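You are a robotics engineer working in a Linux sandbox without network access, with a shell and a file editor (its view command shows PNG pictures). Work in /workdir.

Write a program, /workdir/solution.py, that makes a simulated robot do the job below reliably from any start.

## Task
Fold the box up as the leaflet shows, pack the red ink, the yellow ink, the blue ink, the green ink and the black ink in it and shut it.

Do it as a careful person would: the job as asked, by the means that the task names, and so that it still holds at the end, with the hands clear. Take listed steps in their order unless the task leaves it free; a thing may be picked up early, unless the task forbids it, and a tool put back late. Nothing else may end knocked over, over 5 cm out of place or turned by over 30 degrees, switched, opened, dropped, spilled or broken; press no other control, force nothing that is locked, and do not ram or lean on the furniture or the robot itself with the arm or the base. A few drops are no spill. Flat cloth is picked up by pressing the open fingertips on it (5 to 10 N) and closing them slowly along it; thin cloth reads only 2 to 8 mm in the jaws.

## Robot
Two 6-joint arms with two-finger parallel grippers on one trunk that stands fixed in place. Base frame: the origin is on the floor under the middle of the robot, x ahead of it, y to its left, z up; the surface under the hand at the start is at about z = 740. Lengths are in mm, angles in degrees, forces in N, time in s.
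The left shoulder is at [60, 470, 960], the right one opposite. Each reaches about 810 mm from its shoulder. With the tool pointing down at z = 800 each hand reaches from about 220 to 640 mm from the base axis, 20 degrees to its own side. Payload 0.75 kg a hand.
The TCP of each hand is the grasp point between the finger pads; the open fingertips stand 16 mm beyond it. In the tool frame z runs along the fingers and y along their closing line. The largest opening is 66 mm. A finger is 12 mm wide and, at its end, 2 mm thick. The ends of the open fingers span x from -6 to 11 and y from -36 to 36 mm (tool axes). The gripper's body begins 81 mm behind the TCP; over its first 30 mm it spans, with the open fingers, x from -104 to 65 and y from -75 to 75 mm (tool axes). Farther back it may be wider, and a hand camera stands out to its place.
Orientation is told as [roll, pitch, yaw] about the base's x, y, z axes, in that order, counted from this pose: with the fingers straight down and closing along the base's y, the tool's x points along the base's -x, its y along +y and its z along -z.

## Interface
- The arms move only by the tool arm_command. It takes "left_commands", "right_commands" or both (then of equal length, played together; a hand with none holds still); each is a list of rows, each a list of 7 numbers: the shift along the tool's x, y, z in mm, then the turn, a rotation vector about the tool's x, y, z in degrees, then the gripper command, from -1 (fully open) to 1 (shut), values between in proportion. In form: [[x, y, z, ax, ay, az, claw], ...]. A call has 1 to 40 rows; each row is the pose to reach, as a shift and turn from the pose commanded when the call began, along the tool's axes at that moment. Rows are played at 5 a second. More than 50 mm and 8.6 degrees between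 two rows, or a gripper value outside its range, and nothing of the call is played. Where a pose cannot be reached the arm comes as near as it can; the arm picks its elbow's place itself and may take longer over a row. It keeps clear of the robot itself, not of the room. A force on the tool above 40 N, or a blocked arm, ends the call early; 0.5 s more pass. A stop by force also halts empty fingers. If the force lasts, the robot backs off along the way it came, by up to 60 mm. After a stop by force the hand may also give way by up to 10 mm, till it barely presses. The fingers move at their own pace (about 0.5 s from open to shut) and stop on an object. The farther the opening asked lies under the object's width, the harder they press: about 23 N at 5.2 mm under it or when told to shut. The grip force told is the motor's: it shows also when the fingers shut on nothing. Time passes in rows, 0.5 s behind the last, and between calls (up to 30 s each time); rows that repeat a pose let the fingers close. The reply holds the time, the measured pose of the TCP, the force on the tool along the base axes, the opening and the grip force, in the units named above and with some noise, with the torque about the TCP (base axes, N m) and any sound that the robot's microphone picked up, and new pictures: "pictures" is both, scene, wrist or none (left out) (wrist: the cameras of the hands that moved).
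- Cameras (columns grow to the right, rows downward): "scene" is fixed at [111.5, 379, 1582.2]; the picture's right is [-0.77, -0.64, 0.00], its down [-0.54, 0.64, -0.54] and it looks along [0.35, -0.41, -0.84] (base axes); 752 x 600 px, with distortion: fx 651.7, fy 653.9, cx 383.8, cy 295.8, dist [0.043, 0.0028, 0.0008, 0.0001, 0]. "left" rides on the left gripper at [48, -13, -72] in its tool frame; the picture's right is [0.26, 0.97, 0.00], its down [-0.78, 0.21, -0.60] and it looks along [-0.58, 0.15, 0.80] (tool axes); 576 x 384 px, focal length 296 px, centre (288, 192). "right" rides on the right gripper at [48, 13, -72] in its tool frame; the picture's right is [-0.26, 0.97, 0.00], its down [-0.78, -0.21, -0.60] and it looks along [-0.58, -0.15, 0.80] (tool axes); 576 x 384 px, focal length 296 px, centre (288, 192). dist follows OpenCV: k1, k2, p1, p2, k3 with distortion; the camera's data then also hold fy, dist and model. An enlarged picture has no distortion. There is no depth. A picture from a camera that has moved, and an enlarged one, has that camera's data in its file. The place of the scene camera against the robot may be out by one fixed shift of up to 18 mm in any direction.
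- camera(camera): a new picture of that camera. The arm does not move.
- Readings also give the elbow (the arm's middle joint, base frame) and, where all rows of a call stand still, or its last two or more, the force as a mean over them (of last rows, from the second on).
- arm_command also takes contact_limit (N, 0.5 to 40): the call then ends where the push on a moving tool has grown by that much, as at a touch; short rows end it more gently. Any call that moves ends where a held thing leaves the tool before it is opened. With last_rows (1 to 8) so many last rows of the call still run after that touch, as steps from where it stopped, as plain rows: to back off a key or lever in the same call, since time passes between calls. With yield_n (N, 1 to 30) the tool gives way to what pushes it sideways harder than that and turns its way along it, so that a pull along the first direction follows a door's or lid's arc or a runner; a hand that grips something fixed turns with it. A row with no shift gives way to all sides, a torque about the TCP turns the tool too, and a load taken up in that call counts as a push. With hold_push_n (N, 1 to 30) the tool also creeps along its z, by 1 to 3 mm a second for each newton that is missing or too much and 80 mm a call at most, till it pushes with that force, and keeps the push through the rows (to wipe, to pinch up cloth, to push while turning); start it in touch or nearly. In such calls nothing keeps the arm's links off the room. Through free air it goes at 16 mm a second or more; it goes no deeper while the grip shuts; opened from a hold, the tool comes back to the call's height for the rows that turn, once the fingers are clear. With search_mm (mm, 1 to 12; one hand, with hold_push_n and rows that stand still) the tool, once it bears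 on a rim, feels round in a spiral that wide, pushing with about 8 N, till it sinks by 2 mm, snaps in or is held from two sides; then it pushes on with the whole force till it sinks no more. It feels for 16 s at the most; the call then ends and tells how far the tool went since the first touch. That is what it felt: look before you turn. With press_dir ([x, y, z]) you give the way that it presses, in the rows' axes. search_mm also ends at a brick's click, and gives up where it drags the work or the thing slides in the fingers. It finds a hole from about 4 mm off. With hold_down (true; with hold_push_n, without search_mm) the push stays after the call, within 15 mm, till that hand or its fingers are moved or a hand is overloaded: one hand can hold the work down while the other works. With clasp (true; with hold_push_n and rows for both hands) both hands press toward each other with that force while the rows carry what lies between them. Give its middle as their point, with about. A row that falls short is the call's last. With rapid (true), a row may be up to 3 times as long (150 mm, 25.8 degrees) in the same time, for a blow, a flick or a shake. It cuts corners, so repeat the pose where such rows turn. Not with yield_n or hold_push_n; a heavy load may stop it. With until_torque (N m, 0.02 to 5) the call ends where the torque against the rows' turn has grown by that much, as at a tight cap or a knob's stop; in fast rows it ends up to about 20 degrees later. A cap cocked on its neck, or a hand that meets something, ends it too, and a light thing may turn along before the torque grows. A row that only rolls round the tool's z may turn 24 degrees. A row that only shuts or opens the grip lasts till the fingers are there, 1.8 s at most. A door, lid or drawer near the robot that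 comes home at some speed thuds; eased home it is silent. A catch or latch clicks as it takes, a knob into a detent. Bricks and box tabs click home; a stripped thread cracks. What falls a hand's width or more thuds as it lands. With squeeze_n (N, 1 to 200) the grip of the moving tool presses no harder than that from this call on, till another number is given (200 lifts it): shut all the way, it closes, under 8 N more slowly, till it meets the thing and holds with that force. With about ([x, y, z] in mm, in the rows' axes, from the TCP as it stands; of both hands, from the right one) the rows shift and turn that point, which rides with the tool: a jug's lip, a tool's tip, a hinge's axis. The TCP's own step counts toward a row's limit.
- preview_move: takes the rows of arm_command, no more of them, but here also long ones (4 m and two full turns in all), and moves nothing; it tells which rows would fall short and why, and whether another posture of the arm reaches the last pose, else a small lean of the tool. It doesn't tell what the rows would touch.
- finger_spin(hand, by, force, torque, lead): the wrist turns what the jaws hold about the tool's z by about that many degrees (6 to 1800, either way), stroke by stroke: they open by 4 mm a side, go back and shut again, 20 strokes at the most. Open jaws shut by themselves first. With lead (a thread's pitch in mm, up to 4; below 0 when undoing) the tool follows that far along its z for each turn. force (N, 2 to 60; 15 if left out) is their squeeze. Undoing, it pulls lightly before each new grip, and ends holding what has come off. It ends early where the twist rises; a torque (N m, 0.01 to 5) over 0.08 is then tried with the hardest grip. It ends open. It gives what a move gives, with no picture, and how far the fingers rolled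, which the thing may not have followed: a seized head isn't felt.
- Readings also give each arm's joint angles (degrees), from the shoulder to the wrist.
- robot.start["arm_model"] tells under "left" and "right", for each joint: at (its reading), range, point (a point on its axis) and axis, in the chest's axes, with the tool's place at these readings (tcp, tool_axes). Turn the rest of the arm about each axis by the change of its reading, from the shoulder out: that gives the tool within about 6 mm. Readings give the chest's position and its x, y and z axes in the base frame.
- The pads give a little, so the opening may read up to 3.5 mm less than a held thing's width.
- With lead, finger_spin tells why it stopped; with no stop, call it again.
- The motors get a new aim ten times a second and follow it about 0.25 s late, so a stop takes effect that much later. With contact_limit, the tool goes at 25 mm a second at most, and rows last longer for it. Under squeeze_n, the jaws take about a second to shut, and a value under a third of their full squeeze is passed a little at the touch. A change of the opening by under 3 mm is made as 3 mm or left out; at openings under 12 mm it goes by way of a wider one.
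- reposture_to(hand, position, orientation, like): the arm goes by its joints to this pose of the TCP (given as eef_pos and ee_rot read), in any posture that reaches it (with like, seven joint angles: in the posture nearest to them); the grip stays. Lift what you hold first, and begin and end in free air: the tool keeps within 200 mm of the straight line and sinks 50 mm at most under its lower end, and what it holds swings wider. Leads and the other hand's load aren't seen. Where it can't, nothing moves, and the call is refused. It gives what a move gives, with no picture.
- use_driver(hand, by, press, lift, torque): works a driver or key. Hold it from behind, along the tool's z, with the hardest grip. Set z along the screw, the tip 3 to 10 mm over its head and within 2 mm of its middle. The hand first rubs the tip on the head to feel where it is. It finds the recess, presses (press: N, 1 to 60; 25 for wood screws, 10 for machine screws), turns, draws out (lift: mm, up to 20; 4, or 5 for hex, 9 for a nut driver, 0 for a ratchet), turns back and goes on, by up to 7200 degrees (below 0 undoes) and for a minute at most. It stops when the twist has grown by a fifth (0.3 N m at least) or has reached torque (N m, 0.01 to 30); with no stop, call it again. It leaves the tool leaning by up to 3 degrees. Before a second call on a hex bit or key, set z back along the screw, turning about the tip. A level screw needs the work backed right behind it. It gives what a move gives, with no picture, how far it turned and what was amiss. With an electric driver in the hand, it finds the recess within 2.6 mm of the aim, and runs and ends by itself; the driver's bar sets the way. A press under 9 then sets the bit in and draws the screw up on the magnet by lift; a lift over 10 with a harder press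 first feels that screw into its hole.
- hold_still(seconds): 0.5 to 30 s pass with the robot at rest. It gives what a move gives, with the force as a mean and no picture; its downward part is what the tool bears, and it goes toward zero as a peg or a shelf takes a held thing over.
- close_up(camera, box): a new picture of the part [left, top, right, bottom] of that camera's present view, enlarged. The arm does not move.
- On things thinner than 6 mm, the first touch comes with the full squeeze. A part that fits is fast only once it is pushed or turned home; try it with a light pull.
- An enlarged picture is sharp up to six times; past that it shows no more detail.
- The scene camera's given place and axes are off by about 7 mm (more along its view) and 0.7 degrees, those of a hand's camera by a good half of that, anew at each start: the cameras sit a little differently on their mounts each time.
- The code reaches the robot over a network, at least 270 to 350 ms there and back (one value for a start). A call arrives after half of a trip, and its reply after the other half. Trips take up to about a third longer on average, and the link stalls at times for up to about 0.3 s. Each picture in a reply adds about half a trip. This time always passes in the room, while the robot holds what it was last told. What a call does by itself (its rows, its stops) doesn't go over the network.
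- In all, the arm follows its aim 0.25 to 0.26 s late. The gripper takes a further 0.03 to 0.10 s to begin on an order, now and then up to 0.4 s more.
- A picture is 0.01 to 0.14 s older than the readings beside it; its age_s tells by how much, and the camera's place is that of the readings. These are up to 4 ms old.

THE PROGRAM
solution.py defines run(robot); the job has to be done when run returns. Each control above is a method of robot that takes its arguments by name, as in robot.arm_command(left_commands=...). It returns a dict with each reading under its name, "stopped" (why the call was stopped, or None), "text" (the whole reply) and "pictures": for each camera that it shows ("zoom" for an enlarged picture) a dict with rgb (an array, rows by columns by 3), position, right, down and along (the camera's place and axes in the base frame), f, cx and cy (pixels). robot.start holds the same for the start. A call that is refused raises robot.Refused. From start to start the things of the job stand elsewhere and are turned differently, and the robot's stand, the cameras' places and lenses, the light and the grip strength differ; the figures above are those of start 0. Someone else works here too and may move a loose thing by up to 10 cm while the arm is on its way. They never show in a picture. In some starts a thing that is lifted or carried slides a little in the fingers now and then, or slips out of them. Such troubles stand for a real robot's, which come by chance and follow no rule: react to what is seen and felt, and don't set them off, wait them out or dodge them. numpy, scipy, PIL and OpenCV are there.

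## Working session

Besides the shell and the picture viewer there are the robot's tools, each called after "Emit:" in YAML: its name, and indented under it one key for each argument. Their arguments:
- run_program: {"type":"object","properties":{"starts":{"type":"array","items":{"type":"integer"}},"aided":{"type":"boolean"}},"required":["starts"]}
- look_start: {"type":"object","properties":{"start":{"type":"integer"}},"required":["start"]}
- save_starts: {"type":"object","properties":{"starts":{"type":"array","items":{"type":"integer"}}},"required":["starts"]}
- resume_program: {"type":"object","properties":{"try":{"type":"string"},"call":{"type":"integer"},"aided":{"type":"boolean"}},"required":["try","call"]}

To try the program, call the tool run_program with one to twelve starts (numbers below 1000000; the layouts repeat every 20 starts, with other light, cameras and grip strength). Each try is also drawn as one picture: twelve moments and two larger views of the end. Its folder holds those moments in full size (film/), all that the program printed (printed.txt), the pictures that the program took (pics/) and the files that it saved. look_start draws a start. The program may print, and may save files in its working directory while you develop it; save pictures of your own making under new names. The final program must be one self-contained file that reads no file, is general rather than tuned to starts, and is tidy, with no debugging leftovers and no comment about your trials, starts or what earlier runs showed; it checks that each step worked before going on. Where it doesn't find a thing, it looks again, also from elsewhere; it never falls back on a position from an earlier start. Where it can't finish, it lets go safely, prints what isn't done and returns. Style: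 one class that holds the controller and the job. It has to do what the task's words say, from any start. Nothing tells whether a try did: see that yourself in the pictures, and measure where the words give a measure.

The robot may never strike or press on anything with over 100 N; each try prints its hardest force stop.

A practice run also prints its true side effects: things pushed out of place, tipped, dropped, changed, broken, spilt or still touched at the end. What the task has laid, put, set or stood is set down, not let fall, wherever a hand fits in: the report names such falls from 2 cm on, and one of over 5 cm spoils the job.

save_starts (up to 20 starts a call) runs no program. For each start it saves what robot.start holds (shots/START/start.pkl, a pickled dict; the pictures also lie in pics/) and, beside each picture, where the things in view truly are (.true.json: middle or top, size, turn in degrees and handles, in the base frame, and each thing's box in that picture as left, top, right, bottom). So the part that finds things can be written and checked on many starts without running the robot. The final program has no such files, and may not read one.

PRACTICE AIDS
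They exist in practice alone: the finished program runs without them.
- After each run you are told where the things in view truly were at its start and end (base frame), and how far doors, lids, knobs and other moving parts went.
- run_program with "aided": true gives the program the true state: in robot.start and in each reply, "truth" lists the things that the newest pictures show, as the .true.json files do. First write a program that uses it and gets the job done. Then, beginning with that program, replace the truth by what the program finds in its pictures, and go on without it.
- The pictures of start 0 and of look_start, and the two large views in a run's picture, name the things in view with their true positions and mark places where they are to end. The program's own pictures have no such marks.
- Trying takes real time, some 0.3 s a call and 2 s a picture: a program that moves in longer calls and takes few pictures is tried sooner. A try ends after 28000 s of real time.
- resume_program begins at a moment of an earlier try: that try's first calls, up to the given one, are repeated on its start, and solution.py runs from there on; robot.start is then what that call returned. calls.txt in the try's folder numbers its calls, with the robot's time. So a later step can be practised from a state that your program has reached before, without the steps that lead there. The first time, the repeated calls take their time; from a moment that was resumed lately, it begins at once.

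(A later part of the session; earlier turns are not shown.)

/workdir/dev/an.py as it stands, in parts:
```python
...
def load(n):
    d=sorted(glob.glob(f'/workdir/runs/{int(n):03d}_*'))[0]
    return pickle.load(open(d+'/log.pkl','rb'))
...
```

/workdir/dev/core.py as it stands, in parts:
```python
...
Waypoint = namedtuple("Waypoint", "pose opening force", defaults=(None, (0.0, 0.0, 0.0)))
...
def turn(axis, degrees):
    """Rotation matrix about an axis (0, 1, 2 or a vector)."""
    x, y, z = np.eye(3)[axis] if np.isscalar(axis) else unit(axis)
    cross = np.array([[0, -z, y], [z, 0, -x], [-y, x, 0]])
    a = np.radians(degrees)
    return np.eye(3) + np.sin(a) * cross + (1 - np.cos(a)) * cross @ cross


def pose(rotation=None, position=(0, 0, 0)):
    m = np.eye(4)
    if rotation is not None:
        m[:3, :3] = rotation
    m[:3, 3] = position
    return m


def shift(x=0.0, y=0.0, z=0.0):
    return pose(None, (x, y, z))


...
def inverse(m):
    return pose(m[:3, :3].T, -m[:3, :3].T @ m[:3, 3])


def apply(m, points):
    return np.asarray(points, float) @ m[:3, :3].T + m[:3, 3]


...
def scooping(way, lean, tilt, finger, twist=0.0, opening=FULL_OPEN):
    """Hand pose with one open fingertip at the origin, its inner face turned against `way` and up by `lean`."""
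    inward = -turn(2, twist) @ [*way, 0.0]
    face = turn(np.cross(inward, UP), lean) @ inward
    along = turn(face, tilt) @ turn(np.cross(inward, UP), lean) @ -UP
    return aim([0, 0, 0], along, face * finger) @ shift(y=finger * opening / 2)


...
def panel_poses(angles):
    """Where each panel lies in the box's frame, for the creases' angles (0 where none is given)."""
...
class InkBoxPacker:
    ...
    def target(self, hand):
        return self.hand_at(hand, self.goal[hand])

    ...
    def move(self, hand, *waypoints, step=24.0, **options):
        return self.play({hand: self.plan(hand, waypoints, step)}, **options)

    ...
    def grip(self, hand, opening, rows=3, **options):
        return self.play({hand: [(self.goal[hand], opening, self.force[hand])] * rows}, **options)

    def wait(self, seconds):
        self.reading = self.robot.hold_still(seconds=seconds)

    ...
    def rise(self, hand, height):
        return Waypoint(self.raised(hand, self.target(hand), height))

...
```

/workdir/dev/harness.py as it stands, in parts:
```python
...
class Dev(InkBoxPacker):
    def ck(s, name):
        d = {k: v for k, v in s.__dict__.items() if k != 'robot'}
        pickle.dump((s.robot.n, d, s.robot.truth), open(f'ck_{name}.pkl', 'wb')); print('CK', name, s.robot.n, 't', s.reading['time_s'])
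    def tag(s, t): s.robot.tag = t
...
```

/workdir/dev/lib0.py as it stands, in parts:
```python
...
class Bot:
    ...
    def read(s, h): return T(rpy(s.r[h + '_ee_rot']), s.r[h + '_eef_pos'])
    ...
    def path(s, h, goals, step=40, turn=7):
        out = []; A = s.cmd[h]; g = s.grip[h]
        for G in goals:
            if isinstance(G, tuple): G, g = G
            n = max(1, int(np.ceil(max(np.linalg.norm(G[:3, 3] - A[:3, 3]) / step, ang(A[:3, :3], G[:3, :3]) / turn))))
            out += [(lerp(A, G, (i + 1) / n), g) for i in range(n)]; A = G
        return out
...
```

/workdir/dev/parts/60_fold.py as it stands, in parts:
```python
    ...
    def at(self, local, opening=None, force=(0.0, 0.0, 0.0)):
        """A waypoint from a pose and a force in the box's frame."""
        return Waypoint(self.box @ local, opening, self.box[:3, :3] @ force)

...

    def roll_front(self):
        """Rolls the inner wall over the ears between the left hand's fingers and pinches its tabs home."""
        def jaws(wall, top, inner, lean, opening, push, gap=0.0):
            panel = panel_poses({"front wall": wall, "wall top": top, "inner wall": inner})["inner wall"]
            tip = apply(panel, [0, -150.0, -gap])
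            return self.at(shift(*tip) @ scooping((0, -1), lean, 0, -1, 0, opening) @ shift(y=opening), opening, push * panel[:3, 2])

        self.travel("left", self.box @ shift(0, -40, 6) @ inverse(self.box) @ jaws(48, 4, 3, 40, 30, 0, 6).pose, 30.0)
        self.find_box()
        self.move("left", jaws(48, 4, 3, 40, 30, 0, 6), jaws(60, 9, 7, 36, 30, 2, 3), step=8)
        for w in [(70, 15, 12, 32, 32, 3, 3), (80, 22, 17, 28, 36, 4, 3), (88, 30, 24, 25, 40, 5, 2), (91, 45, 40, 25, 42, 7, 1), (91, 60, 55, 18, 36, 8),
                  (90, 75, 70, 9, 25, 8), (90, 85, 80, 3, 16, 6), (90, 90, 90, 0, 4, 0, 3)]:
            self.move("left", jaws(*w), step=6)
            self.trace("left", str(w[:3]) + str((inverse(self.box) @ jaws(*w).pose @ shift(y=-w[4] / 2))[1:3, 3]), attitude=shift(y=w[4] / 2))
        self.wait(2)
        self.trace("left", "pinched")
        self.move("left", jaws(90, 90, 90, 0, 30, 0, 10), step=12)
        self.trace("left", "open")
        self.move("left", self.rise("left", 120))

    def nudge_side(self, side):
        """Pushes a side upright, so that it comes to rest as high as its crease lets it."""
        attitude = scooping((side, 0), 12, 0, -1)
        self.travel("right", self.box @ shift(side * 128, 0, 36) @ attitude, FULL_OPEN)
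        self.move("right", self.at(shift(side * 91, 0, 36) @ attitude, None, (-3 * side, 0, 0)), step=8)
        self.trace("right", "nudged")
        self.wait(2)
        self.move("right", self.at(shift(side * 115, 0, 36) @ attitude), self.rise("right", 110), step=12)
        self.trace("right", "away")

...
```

Emit:
resume_program:
  try: "032_start11"
  call: 256
  aided: true

```text
start 11: the program ran to its end; ended at 618 s after 17 calls; force stops 1, the hardest at 41 N; side effects: inkbox is still touched; inkbox inner is still touched; picture: runs/034_start11/film.png
truly, at the start (base frame, mm): box middle [357.0, -140.0, 741.0], turned -172.0 degrees; red ink middle [418.0, 112.0, 750.0], turned 122.0 degrees; box inside top [357.0, -141.0, 743.0], turned -172.0 degrees; yellow ink middle [327.0, 200.0, 750.0], turned 66.0 degrees; blue ink middle [513.0, 68.0, 750.0], turned 91.0 degrees; green ink middle [403.0, 196.0, 750.0], turned -58.0 degrees; box front wall middle [343.0, -45.0, 741.0], turned to -0.0 degrees (shut 90.0, open 0.0); box wall top middle [339.0, -18.0, 741.0], turned to -0.0 degrees (shut 90.0, open 0.0); box inner wall middle [335.0, 9.0, 741.0], turned to 0.0 degrees (shut 90.0, open 0.0); box right front ear middle [229.0, -59.0, 741.0], turned to -0.0 degrees (shut 90.0, open 0.0); box right side middle [242.0, -156.0, 741.0], turned to 0.0 degrees (shut 90.0, open 0.0); box left front ear middle [457.0, -27.0, 741.0], turned to -0.0 degrees (shut 90.0, open 0.0); box left side middle [471.0, -123.0, 741.0], turned to 0.0 degrees (shut 90.0, open 0.0); box back wall middle [370.0, -234.0, 741.0], turned to -0.0 degrees (shut 90.0, open 0.0); box right back ear middle [256.0, -250.0, 741.0], turned to 0.0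 degrees (shut 90.0, open 0.0); box left back ear middle [484.0, -218.0, 741.0], turned to 0.0 degrees (shut 90.0, open 0.0)
truly, at the end (base frame, mm): box middle [339.0, -100.0, 741.0], turned -180.0 degrees; red ink middle [418.0, 112.0, 750.0], turned 122.0 degrees; box inside top [339.0, -102.0, 743.0], turned -180.0 degrees; yellow ink middle [327.0, 200.0, 750.0], turned 66.0 degrees; blue ink middle [513.0, 68.0, 750.0], turned 91.0 degrees; green ink middle [403.0, 196.0, 750.0], turned -58.0 degrees; black ink middle [572.0, 154.0, 750.0], turned 37.0 degrees; box inner wall middle [339.0, -58.0, 800.0], turned to 7.9 degrees (shut 90.0, open 0.0); box wall top middle [339.0, -33.0, 791.0], turned to 62.7 degrees (shut 90.0, open 0.0); box front wall middle [339.0, -29.0, 766.0], turned to 91.6 degrees (shut 90.0, open 0.0); box back wall middle [340.0, -196.0, 742.0], turned to 0.2 degrees (shut 90.0, open 0.0); box left front ear middle [406.0, -39.0, 769.0], turned to 103.9 degrees (shut 90.0, open 0.0); box left back ear middle [408.0, -171.0, 769.0], turned to 83.3 degrees (shut 90.0, open 0.0); box right back ear middle [272.0, -172.0, 768.0], turned to 82.8 degrees (shut 90.0, open 0.0); box right front ear middle [274.0, -38.0, 769.0], turned to 102.6 degrees (shut 90.0, open 0.0); box left side middle [434.0, -100.0, 765.0], turned to 82.5 degrees (shut 90.0, open 0.0)
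truly, parts that move: box front wall turns from 90 (shut) to 0 (open) degrees: -0 at the start, -0 to 96.3 on the way, 91.6 at the end; box wall top turns from 90 (shut) to 0 (open) degrees: -0 at the start, -0 to 73.3 on the way, 62.7 at the end; box inner wall turns from 90 (shut) to 0 (open) degrees: 0 at the start, 0 to 13.2 on the way, 7.9 at the end; box right front ear turns from 90 (shut) to 0 (open) degrees: -0 at the start, -0 to 131.5 on the way, 102.6 at the end; box right side turns from 90 (shut) to 0 (open) degrees: 0 at the start, 0 to 81.6 on the way, 81.6 at the end; box left front ear turns from 90 (shut) to 0 (open) degrees: -0 at the start, -0 to 125.1 on the way, 103.9 at the end; box left side turns from 90 (shut) to 0 (open) degrees: 0 at the start, 0 to 83.6 on the way, 82.5 at the end; box back wall turns from 90 (shut) to 0 (open) degrees: -0 at the start, -0 to 0.3 on the way, 0.2 at the end
264 (70, 15, 12)[-90.1  77.4] [  0 -89  78] F [ 7 -9  3] fw=77 iw=4 lbe=83 lfe=86 ls=80 rbe=83 rfe=87 rs=82 wt=6 d(0 0 -0) op32/0
265 (80, 22, 17)[-70.9  78.3] [  0 -71  77] F [  6 -10   3] fw=90 lfe=90 rfe=90 d(0 0 -0) op35/0
266 (88, 30, 24)[-53.5  72.9] [ -1 -56  70] F [  4 -12   4] fw=95 iw=13 lfe=122 ls=78 rfe=129 wt=21 d(0 0 -0) op40/0
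267 (91, 45, 40)[-42.4  58.5] [ -1 -44  58] F [  6 -12  12] rfe=132 wt=55 d(0 0 -0) op41/0
268 (91, 60, 55)[-42.8  43.9] [ -1 -44  57] F [ 14 -24  24] wt=57 d(0 0 -0) op36/0
269 (90, 75, 70)[-50.2  32.9] [ -1 -44  57] F [ 11 -14  23] lfe=124 rfe=125 wt=59 d(0 0 -0) op25/0
270 (90, 85, 80)[-57.2  27.8] [ -1 -45  56] F [ 9 -8 21] wt=63 d(0 0 -0) op16/2
271 (90, 90, 90)[-60.2  26. ] [ -1 -50  54] F [  9 -14  19] fw=93 iw=9 ls=83 wt=73 d(0 0 -0) op4/0
272 pinched [ -1 -52  53] F [  8 -13  19]  d(0 0 -0) op4/0
   ! 273 F3 ['stopped in row 1 (left hand): the force on the tool passed its limit at 41 N (the readings are from after the stop); the commanded pose is now the measured one']
Traceback (most recent call last):
  File "solution.py", line 749, in run
    try: experiment(job)
         ~~~~~~~~~~^^^^^
  File "solution.py", line 769, in experiment
    s.tag('F3'); s.roll_front()
                 ~~~~~~~~~~~~^^
  File "solution.py", line 677, in roll_front
    self.move("left", jaws(90, 90, 90, 0, 30, 0, 10), step=12)
    ~~~~~~~~~^^^^^^^^^^^^^^^^^^^^^^^^^^^^^^^^^^^^^^^^^^^^^^^^^
  File "solution.py", line 350, in move
    return self.play({hand: self.plan(hand, waypoints, step)}, **options)
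           ~~~~~~~~~^^^^^^^^^^^^^^^^^^^^^^^^^^^^^^^^^^^^^^^^^^^^^^^^^^^^^
  File "solution.py", line 347, in play
    raise Stopped(self.reading["stopped"] or "a row fell short")
<run_path>.Stopped: stopped in row 1 (left hand): the force on the tool passed its limit at 41 N (the readings are from after the stop); the commanded pose is now the measured one

CK end 273 t 618.3
```

```bash
cd /workdir/dev; python3 - <<'E'
s=open('parts/60_fold.py').read()
i=s.index('    def roll_front'); j=s.index('    def nudge_side')
s=s[:i]+'''    def jaws(self, wall, top, inner, lean, opening, push, gap=0.0):
        panel = panel_poses({"front wall": wall, "wall top": top, "inner wall": inner})["inner wall"]
        tip = apply(panel, [0, -157.0, -gap])
        return self.at(shift(*tip) @ scooping((0, -1), lean, 0, -1, 0, opening) @ shift(y=opening), opening, push * panel[:3, 2])

    def roll_front(self, path):
        """Rolls the inner wall over the ears between the left hand's fingers and pinches its tabs home."""
        jaws = self.jaws
        for w in path:
            self.move("left", jaws(*w), step=6)
            self.trace("left", str(w[:3]) + str((inverse(self.box) @ jaws(*w).pose @ shift(y=-w[4] / 2))[1:3, 3]), attitude=shift(y=w[4] / 2))

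'''+s[j:]
open('parts/60_fold.py','w').write(s)
E
cat > x7.py <<'E'
def experiment(s):
    s.tag('F3'); s.wait(4); s.trace('left','held')
    s.move('left', s.jaws(90, 30, 5, 25, 40, 0, 3), s.jaws(65, 25, 5, 30, 34, 0, 4), s.jaws(48, 25, 5, 30, 34, 0, 12), step=10); s.find_box(); s.trace('left', 'back'); s.ck('pre')
    s.roll_front([(60, 32, 6, 28, 34, 1, 3), (72, 40, 7, 26, 38, 2, 3), (80, 50, 8, 25, 44, 3, 2), (82, 68, 10, 22, 50, 4, 1), (83, 88, 12, 18, 54, 5), (84, 94, 35, 12, 48, 6),
                  (86, 94, 58, 6, 33, 6), (89, 92, 78, 2, 19, 4), (90, 90, 90, 0, 4, 0, 3)])
    s.wait(2); s.trace('left', 'pinched'); s.ck('pinched'); s.find_box()
    s.grip('left', 30, 4); s.trace('left', 'open'); s.find_box()
E
python3 build.py x7.py 34 267 && python3 geom.py
```

```text
resume 034_start11 call 267
F3 hands=14[0, -62, 19]
time 25
```

Emit:
resume_program:
  try: "034_start11"
  call: 267
  aided: true

```text
start 11: the program ran to its end; ended at 643 s after 25 calls; force stops 0; side effects: inkbox is still touched; inkbox front is still touched; inkbox inner is still touched; picture: runs/035_start11/film.png
truly, at the start (base frame, mm): box middle [357.0, -140.0, 741.0], turned -172.0 degrees; red ink middle [418.0, 112.0, 750.0], turned 122.0 degrees; box inside top [357.0, -141.0, 743.0], turned -172.0 degrees; yellow ink middle [327.0, 200.0, 750.0], turned 66.0 degrees; blue ink middle [513.0, 68.0, 750.0], turned 91.0 degrees; green ink middle [403.0, 196.0, 750.0], turned -58.0 degrees; box front wall middle [343.0, -45.0, 741.0], turned to -0.0 degrees (shut 90.0, open 0.0); box wall top middle [339.0, -18.0, 741.0], turned to -0.0 degrees (shut 90.0, open 0.0); box inner wall middle [335.0, 9.0, 741.0], turned to 0.0 degrees (shut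 90.0, open 0.0); box right front ear middle [229.0, -59.0, 741.0], turned to -0.0 degrees (shut 90.0, open 0.0); box right side middle [242.0, -156.0, 741.0], turned to 0.0 degrees (shut 90.0, open 0.0); box left front ear middle [457.0, -27.0, 741.0], turned to -0.0 degrees (shut 90.0, open 0.0); box left side middle [471.0, -123.0, 741.0], turned to 0.0 degrees (shut 90.0, open 0.0); box back wall middle [370.0, -234.0, 741.0], turned to -0.0 degrees (shut 90.0, open 0.0); box right back ear middle [256.0, -250.0, 741.0], turned to 0.0 degrees (shut 90.0, open 0.0); box left back ear middle [484.0, -218.0, 741.0], turned to 0.0 degrees (shut 90.0, open 0.0)
truly, at the end (base frame, mm): box middle [339.0, -99.0, 741.0], turned 180.0 degrees; red ink middle [418.0, 112.0, 750.0], turned 122.0 degrees; box inside top [339.0, -101.0, 743.0], turned 180.0 degrees; yellow ink middle [327.0, 200.0, 750.0], turned 66.0 degrees; blue ink middle [513.0, 68.0, 750.0], turned 91.0 degrees; green ink middle [403.0, 196.0, 750.0], turned -58.0 degrees; black ink middle [572.0, 154.0, 750.0], turned 37.0 degrees; box inner wall middle [339.0, -46.0, 771.0], turned to 59.8 degrees (shut 90.0, open 0.0); box wall top middle [339.0, -29.0, 790.0], turned to 85.8 degrees (shut 90.0, open 0.0); box front wall middle [339.0, -26.0, 766.0], turned to 87.9 degrees (shut 90.0, open 0.0); box back wall middle [339.0, -195.0, 742.0], turned to 0.4 degrees (shut 90.0, open 0.0); box right front ear middle [276.0, -30.0, 766.0], turned to 89.5 degrees (shut 90.0, open 0.0); box left back ear middle [404.0, -170.0, 766.0], turned to 83.2 degrees (shut 90.0, open 0.0); box right back ear middle [274.0, -170.0, 766.0], turned to 82.8 degrees (shut 90.0, open 0.0); box left side middle [431.0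, -99.0, 766.0], turned to 88.7 degrees (shut 90.0, open 0.0); box right side middle [247.0, -99.0, 766.0], turned to 88.7 degrees (shut 90.0, open 0.0)
truly, parts that move: box front wall turns from 90 (shut) to 0 (open) degrees: -0 at the start, -0 to 96.1 on the way, 87.9 at the end; box wall top turns from 90 (shut) to 0 (open) degrees: -0 at the start, -0 to 97.9 on the way, 85.8 at the end; box inner wall turns from 90 (shut) to 0 (open) degrees: 0 at the start, 0 to 70 on the way, 59.8 at the end; box right front ear turns from 90 (shut) to 0 (open) degrees: -0 at the start, -0 to 131.5 on the way, 89.5 at the end; box right side turns from 90 (shut) to 0 (open) degrees: 0 at the start, 0 to 90.9 on the way, 88.7 at the end; box left front ear turns from 90 (shut) to 0 (open) degrees: -0 at the start, -0 to 123.4 on the way, 89.5 at the end; box left side turns from 90 (shut) to 0 (open) degrees: 0 at the start, 0 to 90.8 on the way, 88.7 at the end; box back wall turns from 90 (shut) to 0 (open) degrees: -0 at the start, -0 to 0.4 on the way, 0.4 at the end
268 held [ -1 -63  49] F [  6 -12  11] fw=96 iw=12 lbe=83 lfe=123 ls=77 rbe=83 rfe=125 rs=77 wt=58 d(0 0 -0) op40/0
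273 back [   0 -140   62] F [-5  7 -5] fw=55 iw=3 lfe=84 rfe=85 wt=31 d(0 0 -0) op34/0
CK pre 273 t 618.1
274 (60, 32, 6)[-95.5  80.9] [  0 -96  80] F [ 6 -8  1] fw=61 d(0 0 -0) op34/0
275 (72, 40, 7)[-72.9  82.5] [  0 -74  81] F [  6 -10   1] fw=76 lfe=86 wt=33 d(0 0 -0) op36/0
276 (80, 50, 8)[-55.1  77.2] [  0 -55  76] F [ 5 -9  3] fw=86 iw=6 lfe=91 rfe=91 wt=41 d(0 0 -0) op45/0
277 (82, 68, 10)[-44.4  65.3] [  0 -43  67] F [ 6 -8  5] fw=89 iw=10 lfe=101 ls=79 rfe=101 rs=79 wt=54 d(0 0 -0) op49/1
278 (83, 88, 12)[-40.   50.2] [  0 -39  51] F [ 5 -8  7] iw=14 ls=87 rs=87 wt=78 d(0 0 -0) op54/2
279 (84, 94, 35)[-43.3  34.2] [  0 -44  33] F [ 5 -8  7] fw=88 iw=36 lfe=91 ls=91 rfe=91 rs=91 wt=93 d(0 0 -0) op48/2
280 (86, 94, 58)[-50.6  24.3] [  0 -50  25] F [ 7 -8  8] iw=51 rfe=90 wt=98 d(0 -1 -0) op34/1
281 (89, 92, 78)[-58.2  19.7] [  0 -55  22] F [ 7 -9  6] iw=61 d(0 -1 -0) op20/2
282 (90, 90, 90)[-60.2  19. ] [  0 -62  22] F [  9 -19   9] fw=90 iw=66 wt=94 d(0 -1 -0) op19/25
283 pinched [  0 -64  22] F [  8 -18  10] iw=68 rs=89 wt=91 d(0 -1 -0) op19/25
CK pinched 283 t 636.0
288 open [  0 -60  21] F [  8 -16   5] fw=88 iw=60 lfe=89 ls=89 wt=86 d(0 0 -0) op30/1
CK end 292 t 641.5
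```

```bash
cd /workdir/dev; cat > x7.py <<'E'
def experiment(s):
    s.tag('F3')
    s.roll_front([(87, 80, 62, 6, 36, 6), (88, 62, 85, 4, 30, 7), (89, 55, 102, 0, 23, 6), (90, 55, 116, 0, 14, 4), (90, 58, 122, 0, 6, 0, 2)])
    s.wait(2); s.trace('left', 'pinched'); s.ck('pinched')
    G = s.target('left')
    for a in (8, 16):
        s.move('left', Waypoint(pose(s.box[:3, :3] @ turn(0, -a) @ s.box[:3, :3].T @ G[:3, :3], G[:3, 3] - [0, 0, 0.12 * a]), None, (0, 0, -0.6 * a)), step=4); s.trace('left', f'shear {a}')
    s.wait(2); s.trace('left', 'seated')
    s.grip('left', 36, 4); s.trace('left', 'open'); s.find_box()
E
python3 build.py x7.py 35 288 && python3 geom.py; python3 - <<'E'
import sys; sys.path.insert(0,'/workdir/dev')
from core import *
np.set_printoptions(precision=1,suppress=True)
M=pose(turn(0,-16))@scooping((0,-1),0,0,-1,0,13)@shift(y=13); print('inner',apply(M,[0,-6.5,0]),'outer',apply(M,[0,6.5,0]))
E
```

```text
resume 035_start11 call 288
F3 Traceback (most recent call last):
  File "/workdir/dev/geom.py", line 75, in dry
    try: ns['experiment'](j)
         ~~~~~~~~~~~~~~~~^^^
  File "<string>", line 766, in experiment
  File "<string>", line 350, in move
  File "<string>", line 297, in plan
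  File "<string>", line 258, in joints_for
sol.OutOfReach: the left hand cannot reach [340. -32. 762.]

F3 hands=18[0, -65, 26]
time 8
inner [0. 0. 0.] outer [  0.  -12.5   3.6]
```

```bash
cd /workdir/dev; cat > x7.py <<'E'
def experiment(s):
    s.tag('F3')
    s.roll_front([(87, 80, 62, 6, 36, 6), (88, 62, 85, 4, 30, 7), (89, 55, 102, 0, 23, 6), (90, 55, 116, 0, 14, 4), (90, 58, 122, 0, 6, 0, 2)])
    s.wait(2); s.trace('left', 'pinched'); s.ck('pinched')
    G = s.target('left')
    for o, f in ((10, 6), (10, 12), (11, 18)):
        s.move('left', Waypoint(G, o, (0, 0, -f)), step=4); s.wait(0.6); s.trace('left', f'down {f}')
    s.move('left', Waypoint(G)); s.trace('left', 'seated')
    s.grip('left', 36, 4); s.trace('left', 'open'); s.find_box()
E
python3 build.py x7.py 35 288 && python3 geom.py
```

```text
resume 035_start11 call 288
F3 hands=18[0, -65, 26]
time 18
```

Emit:
resume_program:
  try: "035_start11"
  call: 288
  aided: true

```text
start 11: the program ran to its end; ended at 662 s after 18 calls; force stops 0; side effects: inkbox is still touched; inkbox inner is still touched; picture: runs/036_start11/film.png
truly, at the start (base frame, mm): box middle [357.0, -140.0, 741.0], turned -172.0 degrees; red ink middle [418.0, 112.0, 750.0], turned 122.0 degrees; box inside top [357.0, -141.0, 743.0], turned -172.0 degrees; yellow ink middle [327.0, 200.0, 750.0], turned 66.0 degrees; blue ink middle [513.0, 68.0, 750.0], turned 91.0 degrees; green ink middle [403.0, 196.0, 750.0], turned -58.0 degrees; box front wall middle [343.0, -45.0, 741.0], turned to -0.0 degrees (shut 90.0, open 0.0); box wall top middle [339.0, -18.0, 741.0], turned to -0.0 degrees (shut 90.0, open 0.0); box inner wall middle [335.0, 9.0, 741.0], turned to 0.0 degrees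 (shut 90.0, open 0.0); box right front ear middle [229.0, -59.0, 741.0], turned to -0.0 degrees (shut 90.0, open 0.0); box right side middle [242.0, -156.0, 741.0], turned to 0.0 degrees (shut 90.0, open 0.0); box left front ear middle [457.0, -27.0, 741.0], turned to -0.0 degrees (shut 90.0, open 0.0); box left side middle [471.0, -123.0, 741.0], turned to 0.0 degrees (shut 90.0, open 0.0); box back wall middle [370.0, -234.0, 741.0], turned to -0.0 degrees (shut 90.0, open 0.0); box right back ear middle [256.0, -250.0, 741.0], turned to 0.0 degrees (shut 90.0, open 0.0); box left back ear middle [484.0, -218.0, 741.0], turned to 0.0 degrees (shut 90.0, open 0.0)
truly, at the end (base frame, mm): box middle [339.0, -98.0, 741.0], turned 180.0 degrees; red ink middle [418.0, 112.0, 750.0], turned 122.0 degrees; box inside top [339.0, -99.0, 743.0], turned 180.0 degrees; yellow ink middle [327.0, 200.0, 750.0], turned 66.0 degrees; blue ink middle [513.0, 68.0, 750.0], turned 91.0 degrees; green ink middle [403.0, 196.0, 750.0], turned -58.0 degrees; black ink middle [572.0, 154.0, 750.0], turned 37.0 degrees; box inner wall middle [339.0, -47.0, 776.0], turned to 64.3 degrees (shut 90.0, open 0.0); box wall top middle [339.0, -26.0, 791.0], turned to 72.5 degrees (shut 90.0, open 0.0); box front wall middle [339.0, -25.0, 766.0], turned to 86.3 degrees (shut 90.0, open 0.0); box back wall middle [339.0, -194.0, 742.0], turned to 0.3 degrees (shut 90.0, open 0.0); box right front ear middle [276.0, -29.0, 766.0], turned to 89.3 degrees (shut 90.0, open 0.0); box left back ear middle [404.0, -169.0, 766.0], turned to 83.2 degrees (shut 90.0, open 0.0); box right back ear middle [273.0, -169.0, 766.0], turned to 82.8 degrees (shut 90.0, open 0.0); box left side middle [431.0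, -98.0, 766.0], turned to 88.1 degrees (shut 90.0, open 0.0); box right side middle [247.0, -98.0, 766.0], turned to 88.1 degrees (shut 90.0, open 0.0)
truly, parts that move: box front wall turns from 90 (shut) to 0 (open) degrees: -0 at the start, -0 to 96.1 on the way, 86.3 at the end; box wall top turns from 90 (shut) to 0 (open) degrees: -0 at the start, -0 to 97.9 on the way, 72.5 at the end; box inner wall turns from 90 (shut) to 0 (open) degrees: 0 at the start, 0 to 88.8 on the way, 64.3 at the end; box right front ear turns from 90 (shut) to 0 (open) degrees: -0 at the start, -0 to 131.5 on the way, 89.3 at the end; box right side turns from 90 (shut) to 0 (open) degrees: 0 at the start, 0 to 88.1 on the way, 88.1 at the end; box left front ear turns from 90 (shut) to 0 (open) degrees: -0 at the start, -0 to 123.4 on the way, 89.3 at the end; box left side turns from 90 (shut) to 0 (open) degrees: 0 at the start, 0 to 90.8 on the way, 88.1 at the end; box back wall turns from 90 (shut) to 0 (open) degrees: -0 at the start, -0 to 0.5 on the way, 0.3 at the end
289 (87, 80, 62)[-46.2  29. ] [  2 -48  21] F [-8 18 -5] fw=88 iw=64 lbe=83 lfe=89 ls=89 rbe=83 rfe=90 rs=89 wt=86 d(0 0 -0) op37/2
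290 (88, 62, 85)[-48.5  28.8] [  1 -53  23] F [  7 -11   5] iw=65 wt=90 d(0 0 -0) op30/1
291 (89, 55, 102)[-53.   26.2] [  0 -56  21] F [  9 -11   3] iw=70 wt=91 d(0 0 -0) op23/2
292 (90, 55, 116)[-59.7  23.5] [  1 -59  22] F [-8 15 -2] iw=75 wt=88 d(0 -1 -0) op18/16
293 (90, 58, 122)[-62.2  22.6] [  1 -63  22] F [  9 -15  -3] iw=79 wt=85 d(0 -1 -0) op17/25
294 pinched [  1 -66  22] F [  9 -17  -3] fw=90 iw=82 wt=82 d(0 -1 -0) op16/25
CK pinched 294 t 648.9
296 down 6 [  1 -65  22] F [  7 -16  12]  d(0 -1 -0) op16/25
298 down 12 [  1 -65  22] F [ 3 -5 20] iw=84 d(0 -1 -0) op16/25
300 down 18 [  1 -66  22] F [-4  4 27] wt=80 d(0 -1 -0) op16/25
301 seated [  0 -66  23] F [ 10 -18  -8] iw=89 wt=77 d(0 -1 -0) op16/25
302 open [ -1 -61  26] F [-1  4 -3] fw=87 iw=67 wt=72 d(0 -1 -0) op37/0
CK end 306 t 660.9
```

```bash
cd /workdir/dev; cat > x7.py <<'E'
def experiment(s):
    s.tag('F3')
    def tip(y, z, opening, force=(0, 0, 0)): return s.at(shift(0, y, z) @ scooping((0, -1), 0, 0, -1, 0, opening) @ shift(y=opening), opening, force)
    for w in [(-39, 14, 40, (0, 2, -5)), (-39, 5, 40, (0, 0, -3)), (-48, 5, 30, (0, -4, -1)), (-56, 5, 19, (0, -3, 0)), (-66, 5, 3)]:
        s.move('left', tip(*w), step=5); s.trace('left', str(w[:3]), attitude=shift(y=w[2] / 2))
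    s.wait(2); s.trace('left', 'pinched'); s.ck('pinched')
    s.grip('left', 36, 4); s.trace('left', 'open'); s.move('left', s.rise('left', 100)); s.find_box(); s.trace('left', 'up'); s.ck('front')
E
python3 build.py x7.py 35 288 && python3 geom.py
```

```text
resume 035_start11 call 288
F3 hands=12[0, -59, 10]
time 12
```

Emit:
resume_program:
  try: "035_start11"
  call: 288
  aided: true

```text
start 11: the program ran to its end; ended at 644 s after 3 calls; force stops 1, the hardest at 40 N; side effects: inkbox is still touched; inkbox front is still touched; inkbox inner is still touched; picture: runs/037_start11/film.png
truly, at the start (base frame, mm): box middle [357.0, -140.0, 741.0], turned -172.0 degrees; red ink middle [418.0, 112.0, 750.0], turned 122.0 degrees; box inside top [357.0, -141.0, 743.0], turned -172.0 degrees; yellow ink middle [327.0, 200.0, 750.0], turned 66.0 degrees; blue ink middle [513.0, 68.0, 750.0], turned 91.0 degrees; green ink middle [403.0, 196.0, 750.0], turned -58.0 degrees; box front wall middle [343.0, -45.0, 741.0], turned to -0.0 degrees (shut 90.0, open 0.0); box wall top middle [339.0, -18.0, 741.0], turned to -0.0 degrees (shut 90.0, open 0.0); box inner wall middle [335.0, 9.0, 741.0], turned to 0.0 degrees (shut 90.0, open 0.0); box right front ear middle [229.0, -59.0, 741.0], turned to -0.0 degrees (shut 90.0, open 0.0); box right side middle [242.0, -156.0, 741.0], turned to 0.0 degrees (shut 90.0, open 0.0); box left front ear middle [457.0, -27.0, 741.0], turned to -0.0 degrees (shut 90.0, open 0.0); box left side middle [471.0, -123.0, 741.0], turned to 0.0 degrees (shut 90.0, open 0.0); box back wall middle [370.0, -234.0, 741.0], turned to -0.0 degrees (shut 90.0, open 0.0); box right back ear middle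 [256.0, -250.0, 741.0], turned to 0.0 degrees (shut 90.0, open 0.0); box left back ear middle [484.0, -218.0, 741.0], turned to 0.0 degrees (shut 90.0, open 0.0)
truly, at the end (base frame, mm): box middle [339.0, -99.0, 742.0], turned 180.0 degrees; red ink middle [418.0, 112.0, 750.0], turned 122.0 degrees; box inside top [339.0, -100.0, 743.0], turned 180.0 degrees; yellow ink middle [327.0, 200.0, 750.0], turned 66.0 degrees; blue ink middle [513.0, 68.0, 750.0], turned 91.0 degrees; green ink middle [403.0, 196.0, 750.0], turned -58.0 degrees; black ink middle [572.0, 154.0, 750.0], turned 37.0 degrees; box inner wall middle [339.0, -47.0, 775.0], turned to 65.4 degrees (shut 90.0, open 0.0); box front wall middle [339.0, -25.0, 766.0], turned to 86.0 degrees (shut 90.0, open 0.0); box wall top middle [339.0, -27.0, 791.0], turned to 74.2 degrees (shut 90.0, open 0.0); box back wall middle [339.0, -194.0, 742.0], turned to 0.3 degrees (shut 90.0, open 0.0); box right back ear middle [274.0, -170.0, 766.0], turned to 82.8 degrees (shut 90.0, open 0.0); box left side middle [431.0, -99.0, 766.0], turned to 89.0 degrees (shut 90.0, open 0.0); box right side middle [247.0, -99.0, 766.0], turned to 89.0 degrees (shut 90.0, open 0.0); box lid middle [339.0, -285.0, 742.0], turned to -0.2 degrees (shut 90.0, open 0.0); box left lid wing middle [444.0, -288.0, 742.0], turned to 0.5 degrees (shut 90.0, open 0.0)
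truly, parts that move: box front wall turns from 90 (shut) to 0 (open) degrees: -0 at the start, -0 to 87.8 on the way, 86 at the end; box wall top turns from 90 (shut) to 0 (open) degrees: -0 at the start, -0 to 85.9 on the way, 74.2 at the end; box inner wall turns from 90 (shut) to 0 (open) degrees: 0 at the start, 0 to 65.4 on the way, 65.4 at the end; box right front ear turns from 90 (shut) to 0 (open) degrees: -0 at the start, -0 to -0 on the way, -0 at the end; box right side turns from 90 (shut) to 0 (open) degrees: 0 at the start, 0 to 89.1 on the way, 89 at the end; box left front ear turns from 90 (shut) to 0 (open) degrees: -0 at the start, -0 to -0 on the way, -0 at the end; box left side turns from 90 (shut) to 0 (open) degrees: 0 at the start, 0 to 89.1 on the way, 89 at the end; box back wall turns from 90 (shut) to 0 (open) degrees: -0 at the start, -0 to 0.4 on the way, 0.3 at the end
289 (-39, 14, 40) [  3 -40   8] F [  6 -11   3] fw=88 iw=62 lbe=83 lfe=89 ls=89 rbe=83 rfe=89 rs=89 wt=85 d(0 0 -0) op41/1
290 (-39, 5, 40) [  2 -36   3] F [-1  4  4] iw=56 wt=81 d(0 0 -0) op40/1
   ! 291 F3 ['stopped in row 1 (right hand): the force on the tool passed its limit at 40 N (the readings are from after the stop); the commanded pose is now the measured one']
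Traceback (most recent call last):
  File "solution.py", line 741, in run
    try: experiment(job)
         ~~~~~~~~~~^^^^^
  File "solution.py", line 764, in experiment
    s.move('left', tip(*w), step=5); s.trace('left', str(w[:3]), attitude=shift(y=w[2] / 2))
    ~~~~~~^^^^^^^^^^^^^^^^^^^^^^^^^
  File "solution.py", line 350, in move
    return self.play({hand: self.plan(hand, waypoints, step)}, **options)
           ~~~~~~~~~^^^^^^^^^^^^^^^^^^^^^^^^^^^^^^^^^^^^^^^^^^^^^^^^^^^^^
  File "solution.py", line 347, in play
    raise Stopped(self.reading["stopped"] or "a row fell short")
<run_path>.Stopped: stopped in row 1 (right hand): the force on the tool passed its limit at 40 N (the readings are from after the stop); the commanded pose is now the measured one

CK end 291 t 643.7
```

```bash
cd /workdir/dev; python3 - <<'E'
from an import *
for r in (35,37):
  for e in load(r):
    if 'right_force' in e and e['n']%1==0 and (r==37 or e['n'] in(268,279,283,288)): print(r,e['n'],e['right_force'],e['right_eef_pos'],e['right_torque'],e['left_force'])
E
python3 - <<'E'
from PIL import Image
import glob
f=sorted(glob.glob('/workdir/runs/037_start11/film/*')); print(f[-4:])
E
```

```text
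35 268 [1.9, -7.0, 23.7] [340.1, -128.8, 755.4] [0.23, 0.07, 0.12] [-6.1, 11.6, 11.4]
35 279 [0.9, -5.6, 22.2] [339.9, -128.3, 755.5] [0.13, -0.02, 0.02] [-5.0, 8.1, 7.3]
35 283 [1.7, -5.4, 22.5] [340.0, -128.1, 755.4] [0.15, 0.01, -0.01] [-7.8, 17.5, 10.1]
35 288 [0.3, -5.3, 22.6] [339.9, -128.0, 755.5] [0.18, 0.03, -0.08] [-8.6, 15.8, 4.6]
37 288 [0.7, -4.4, 20.9] [339.8, -127.8, 755.4] [0.14, 0.03, -0.03] [-8.2, 15.2, 4.4]
37 289 [0.6, -4.9, 22.1] [339.8, -127.7, 755.4] [0.13, -0.02, -0.01] [-5.8, 11.1, 3.1]
37 290 [0.9, -4.8, 21.4] [339.8, -127.7, 755.4] [0.18, 0.01, 0.02] [0.6, -3.5, 3.7]
37 291 [-1.4, -0.1, 3.7] [339.3, -127.1, 755.6] [-0.08, -0.12, -0.12] [-6.8, 11.4, -0.2]
['/workdir/runs/037_start11/film/08_644s.png', '/workdir/runs/037_start11/film/09_644s.png', '/workdir/runs/037_start11/film/10_644s.png', '/workdir/runs/037_start11/film/11_644s.png']
```

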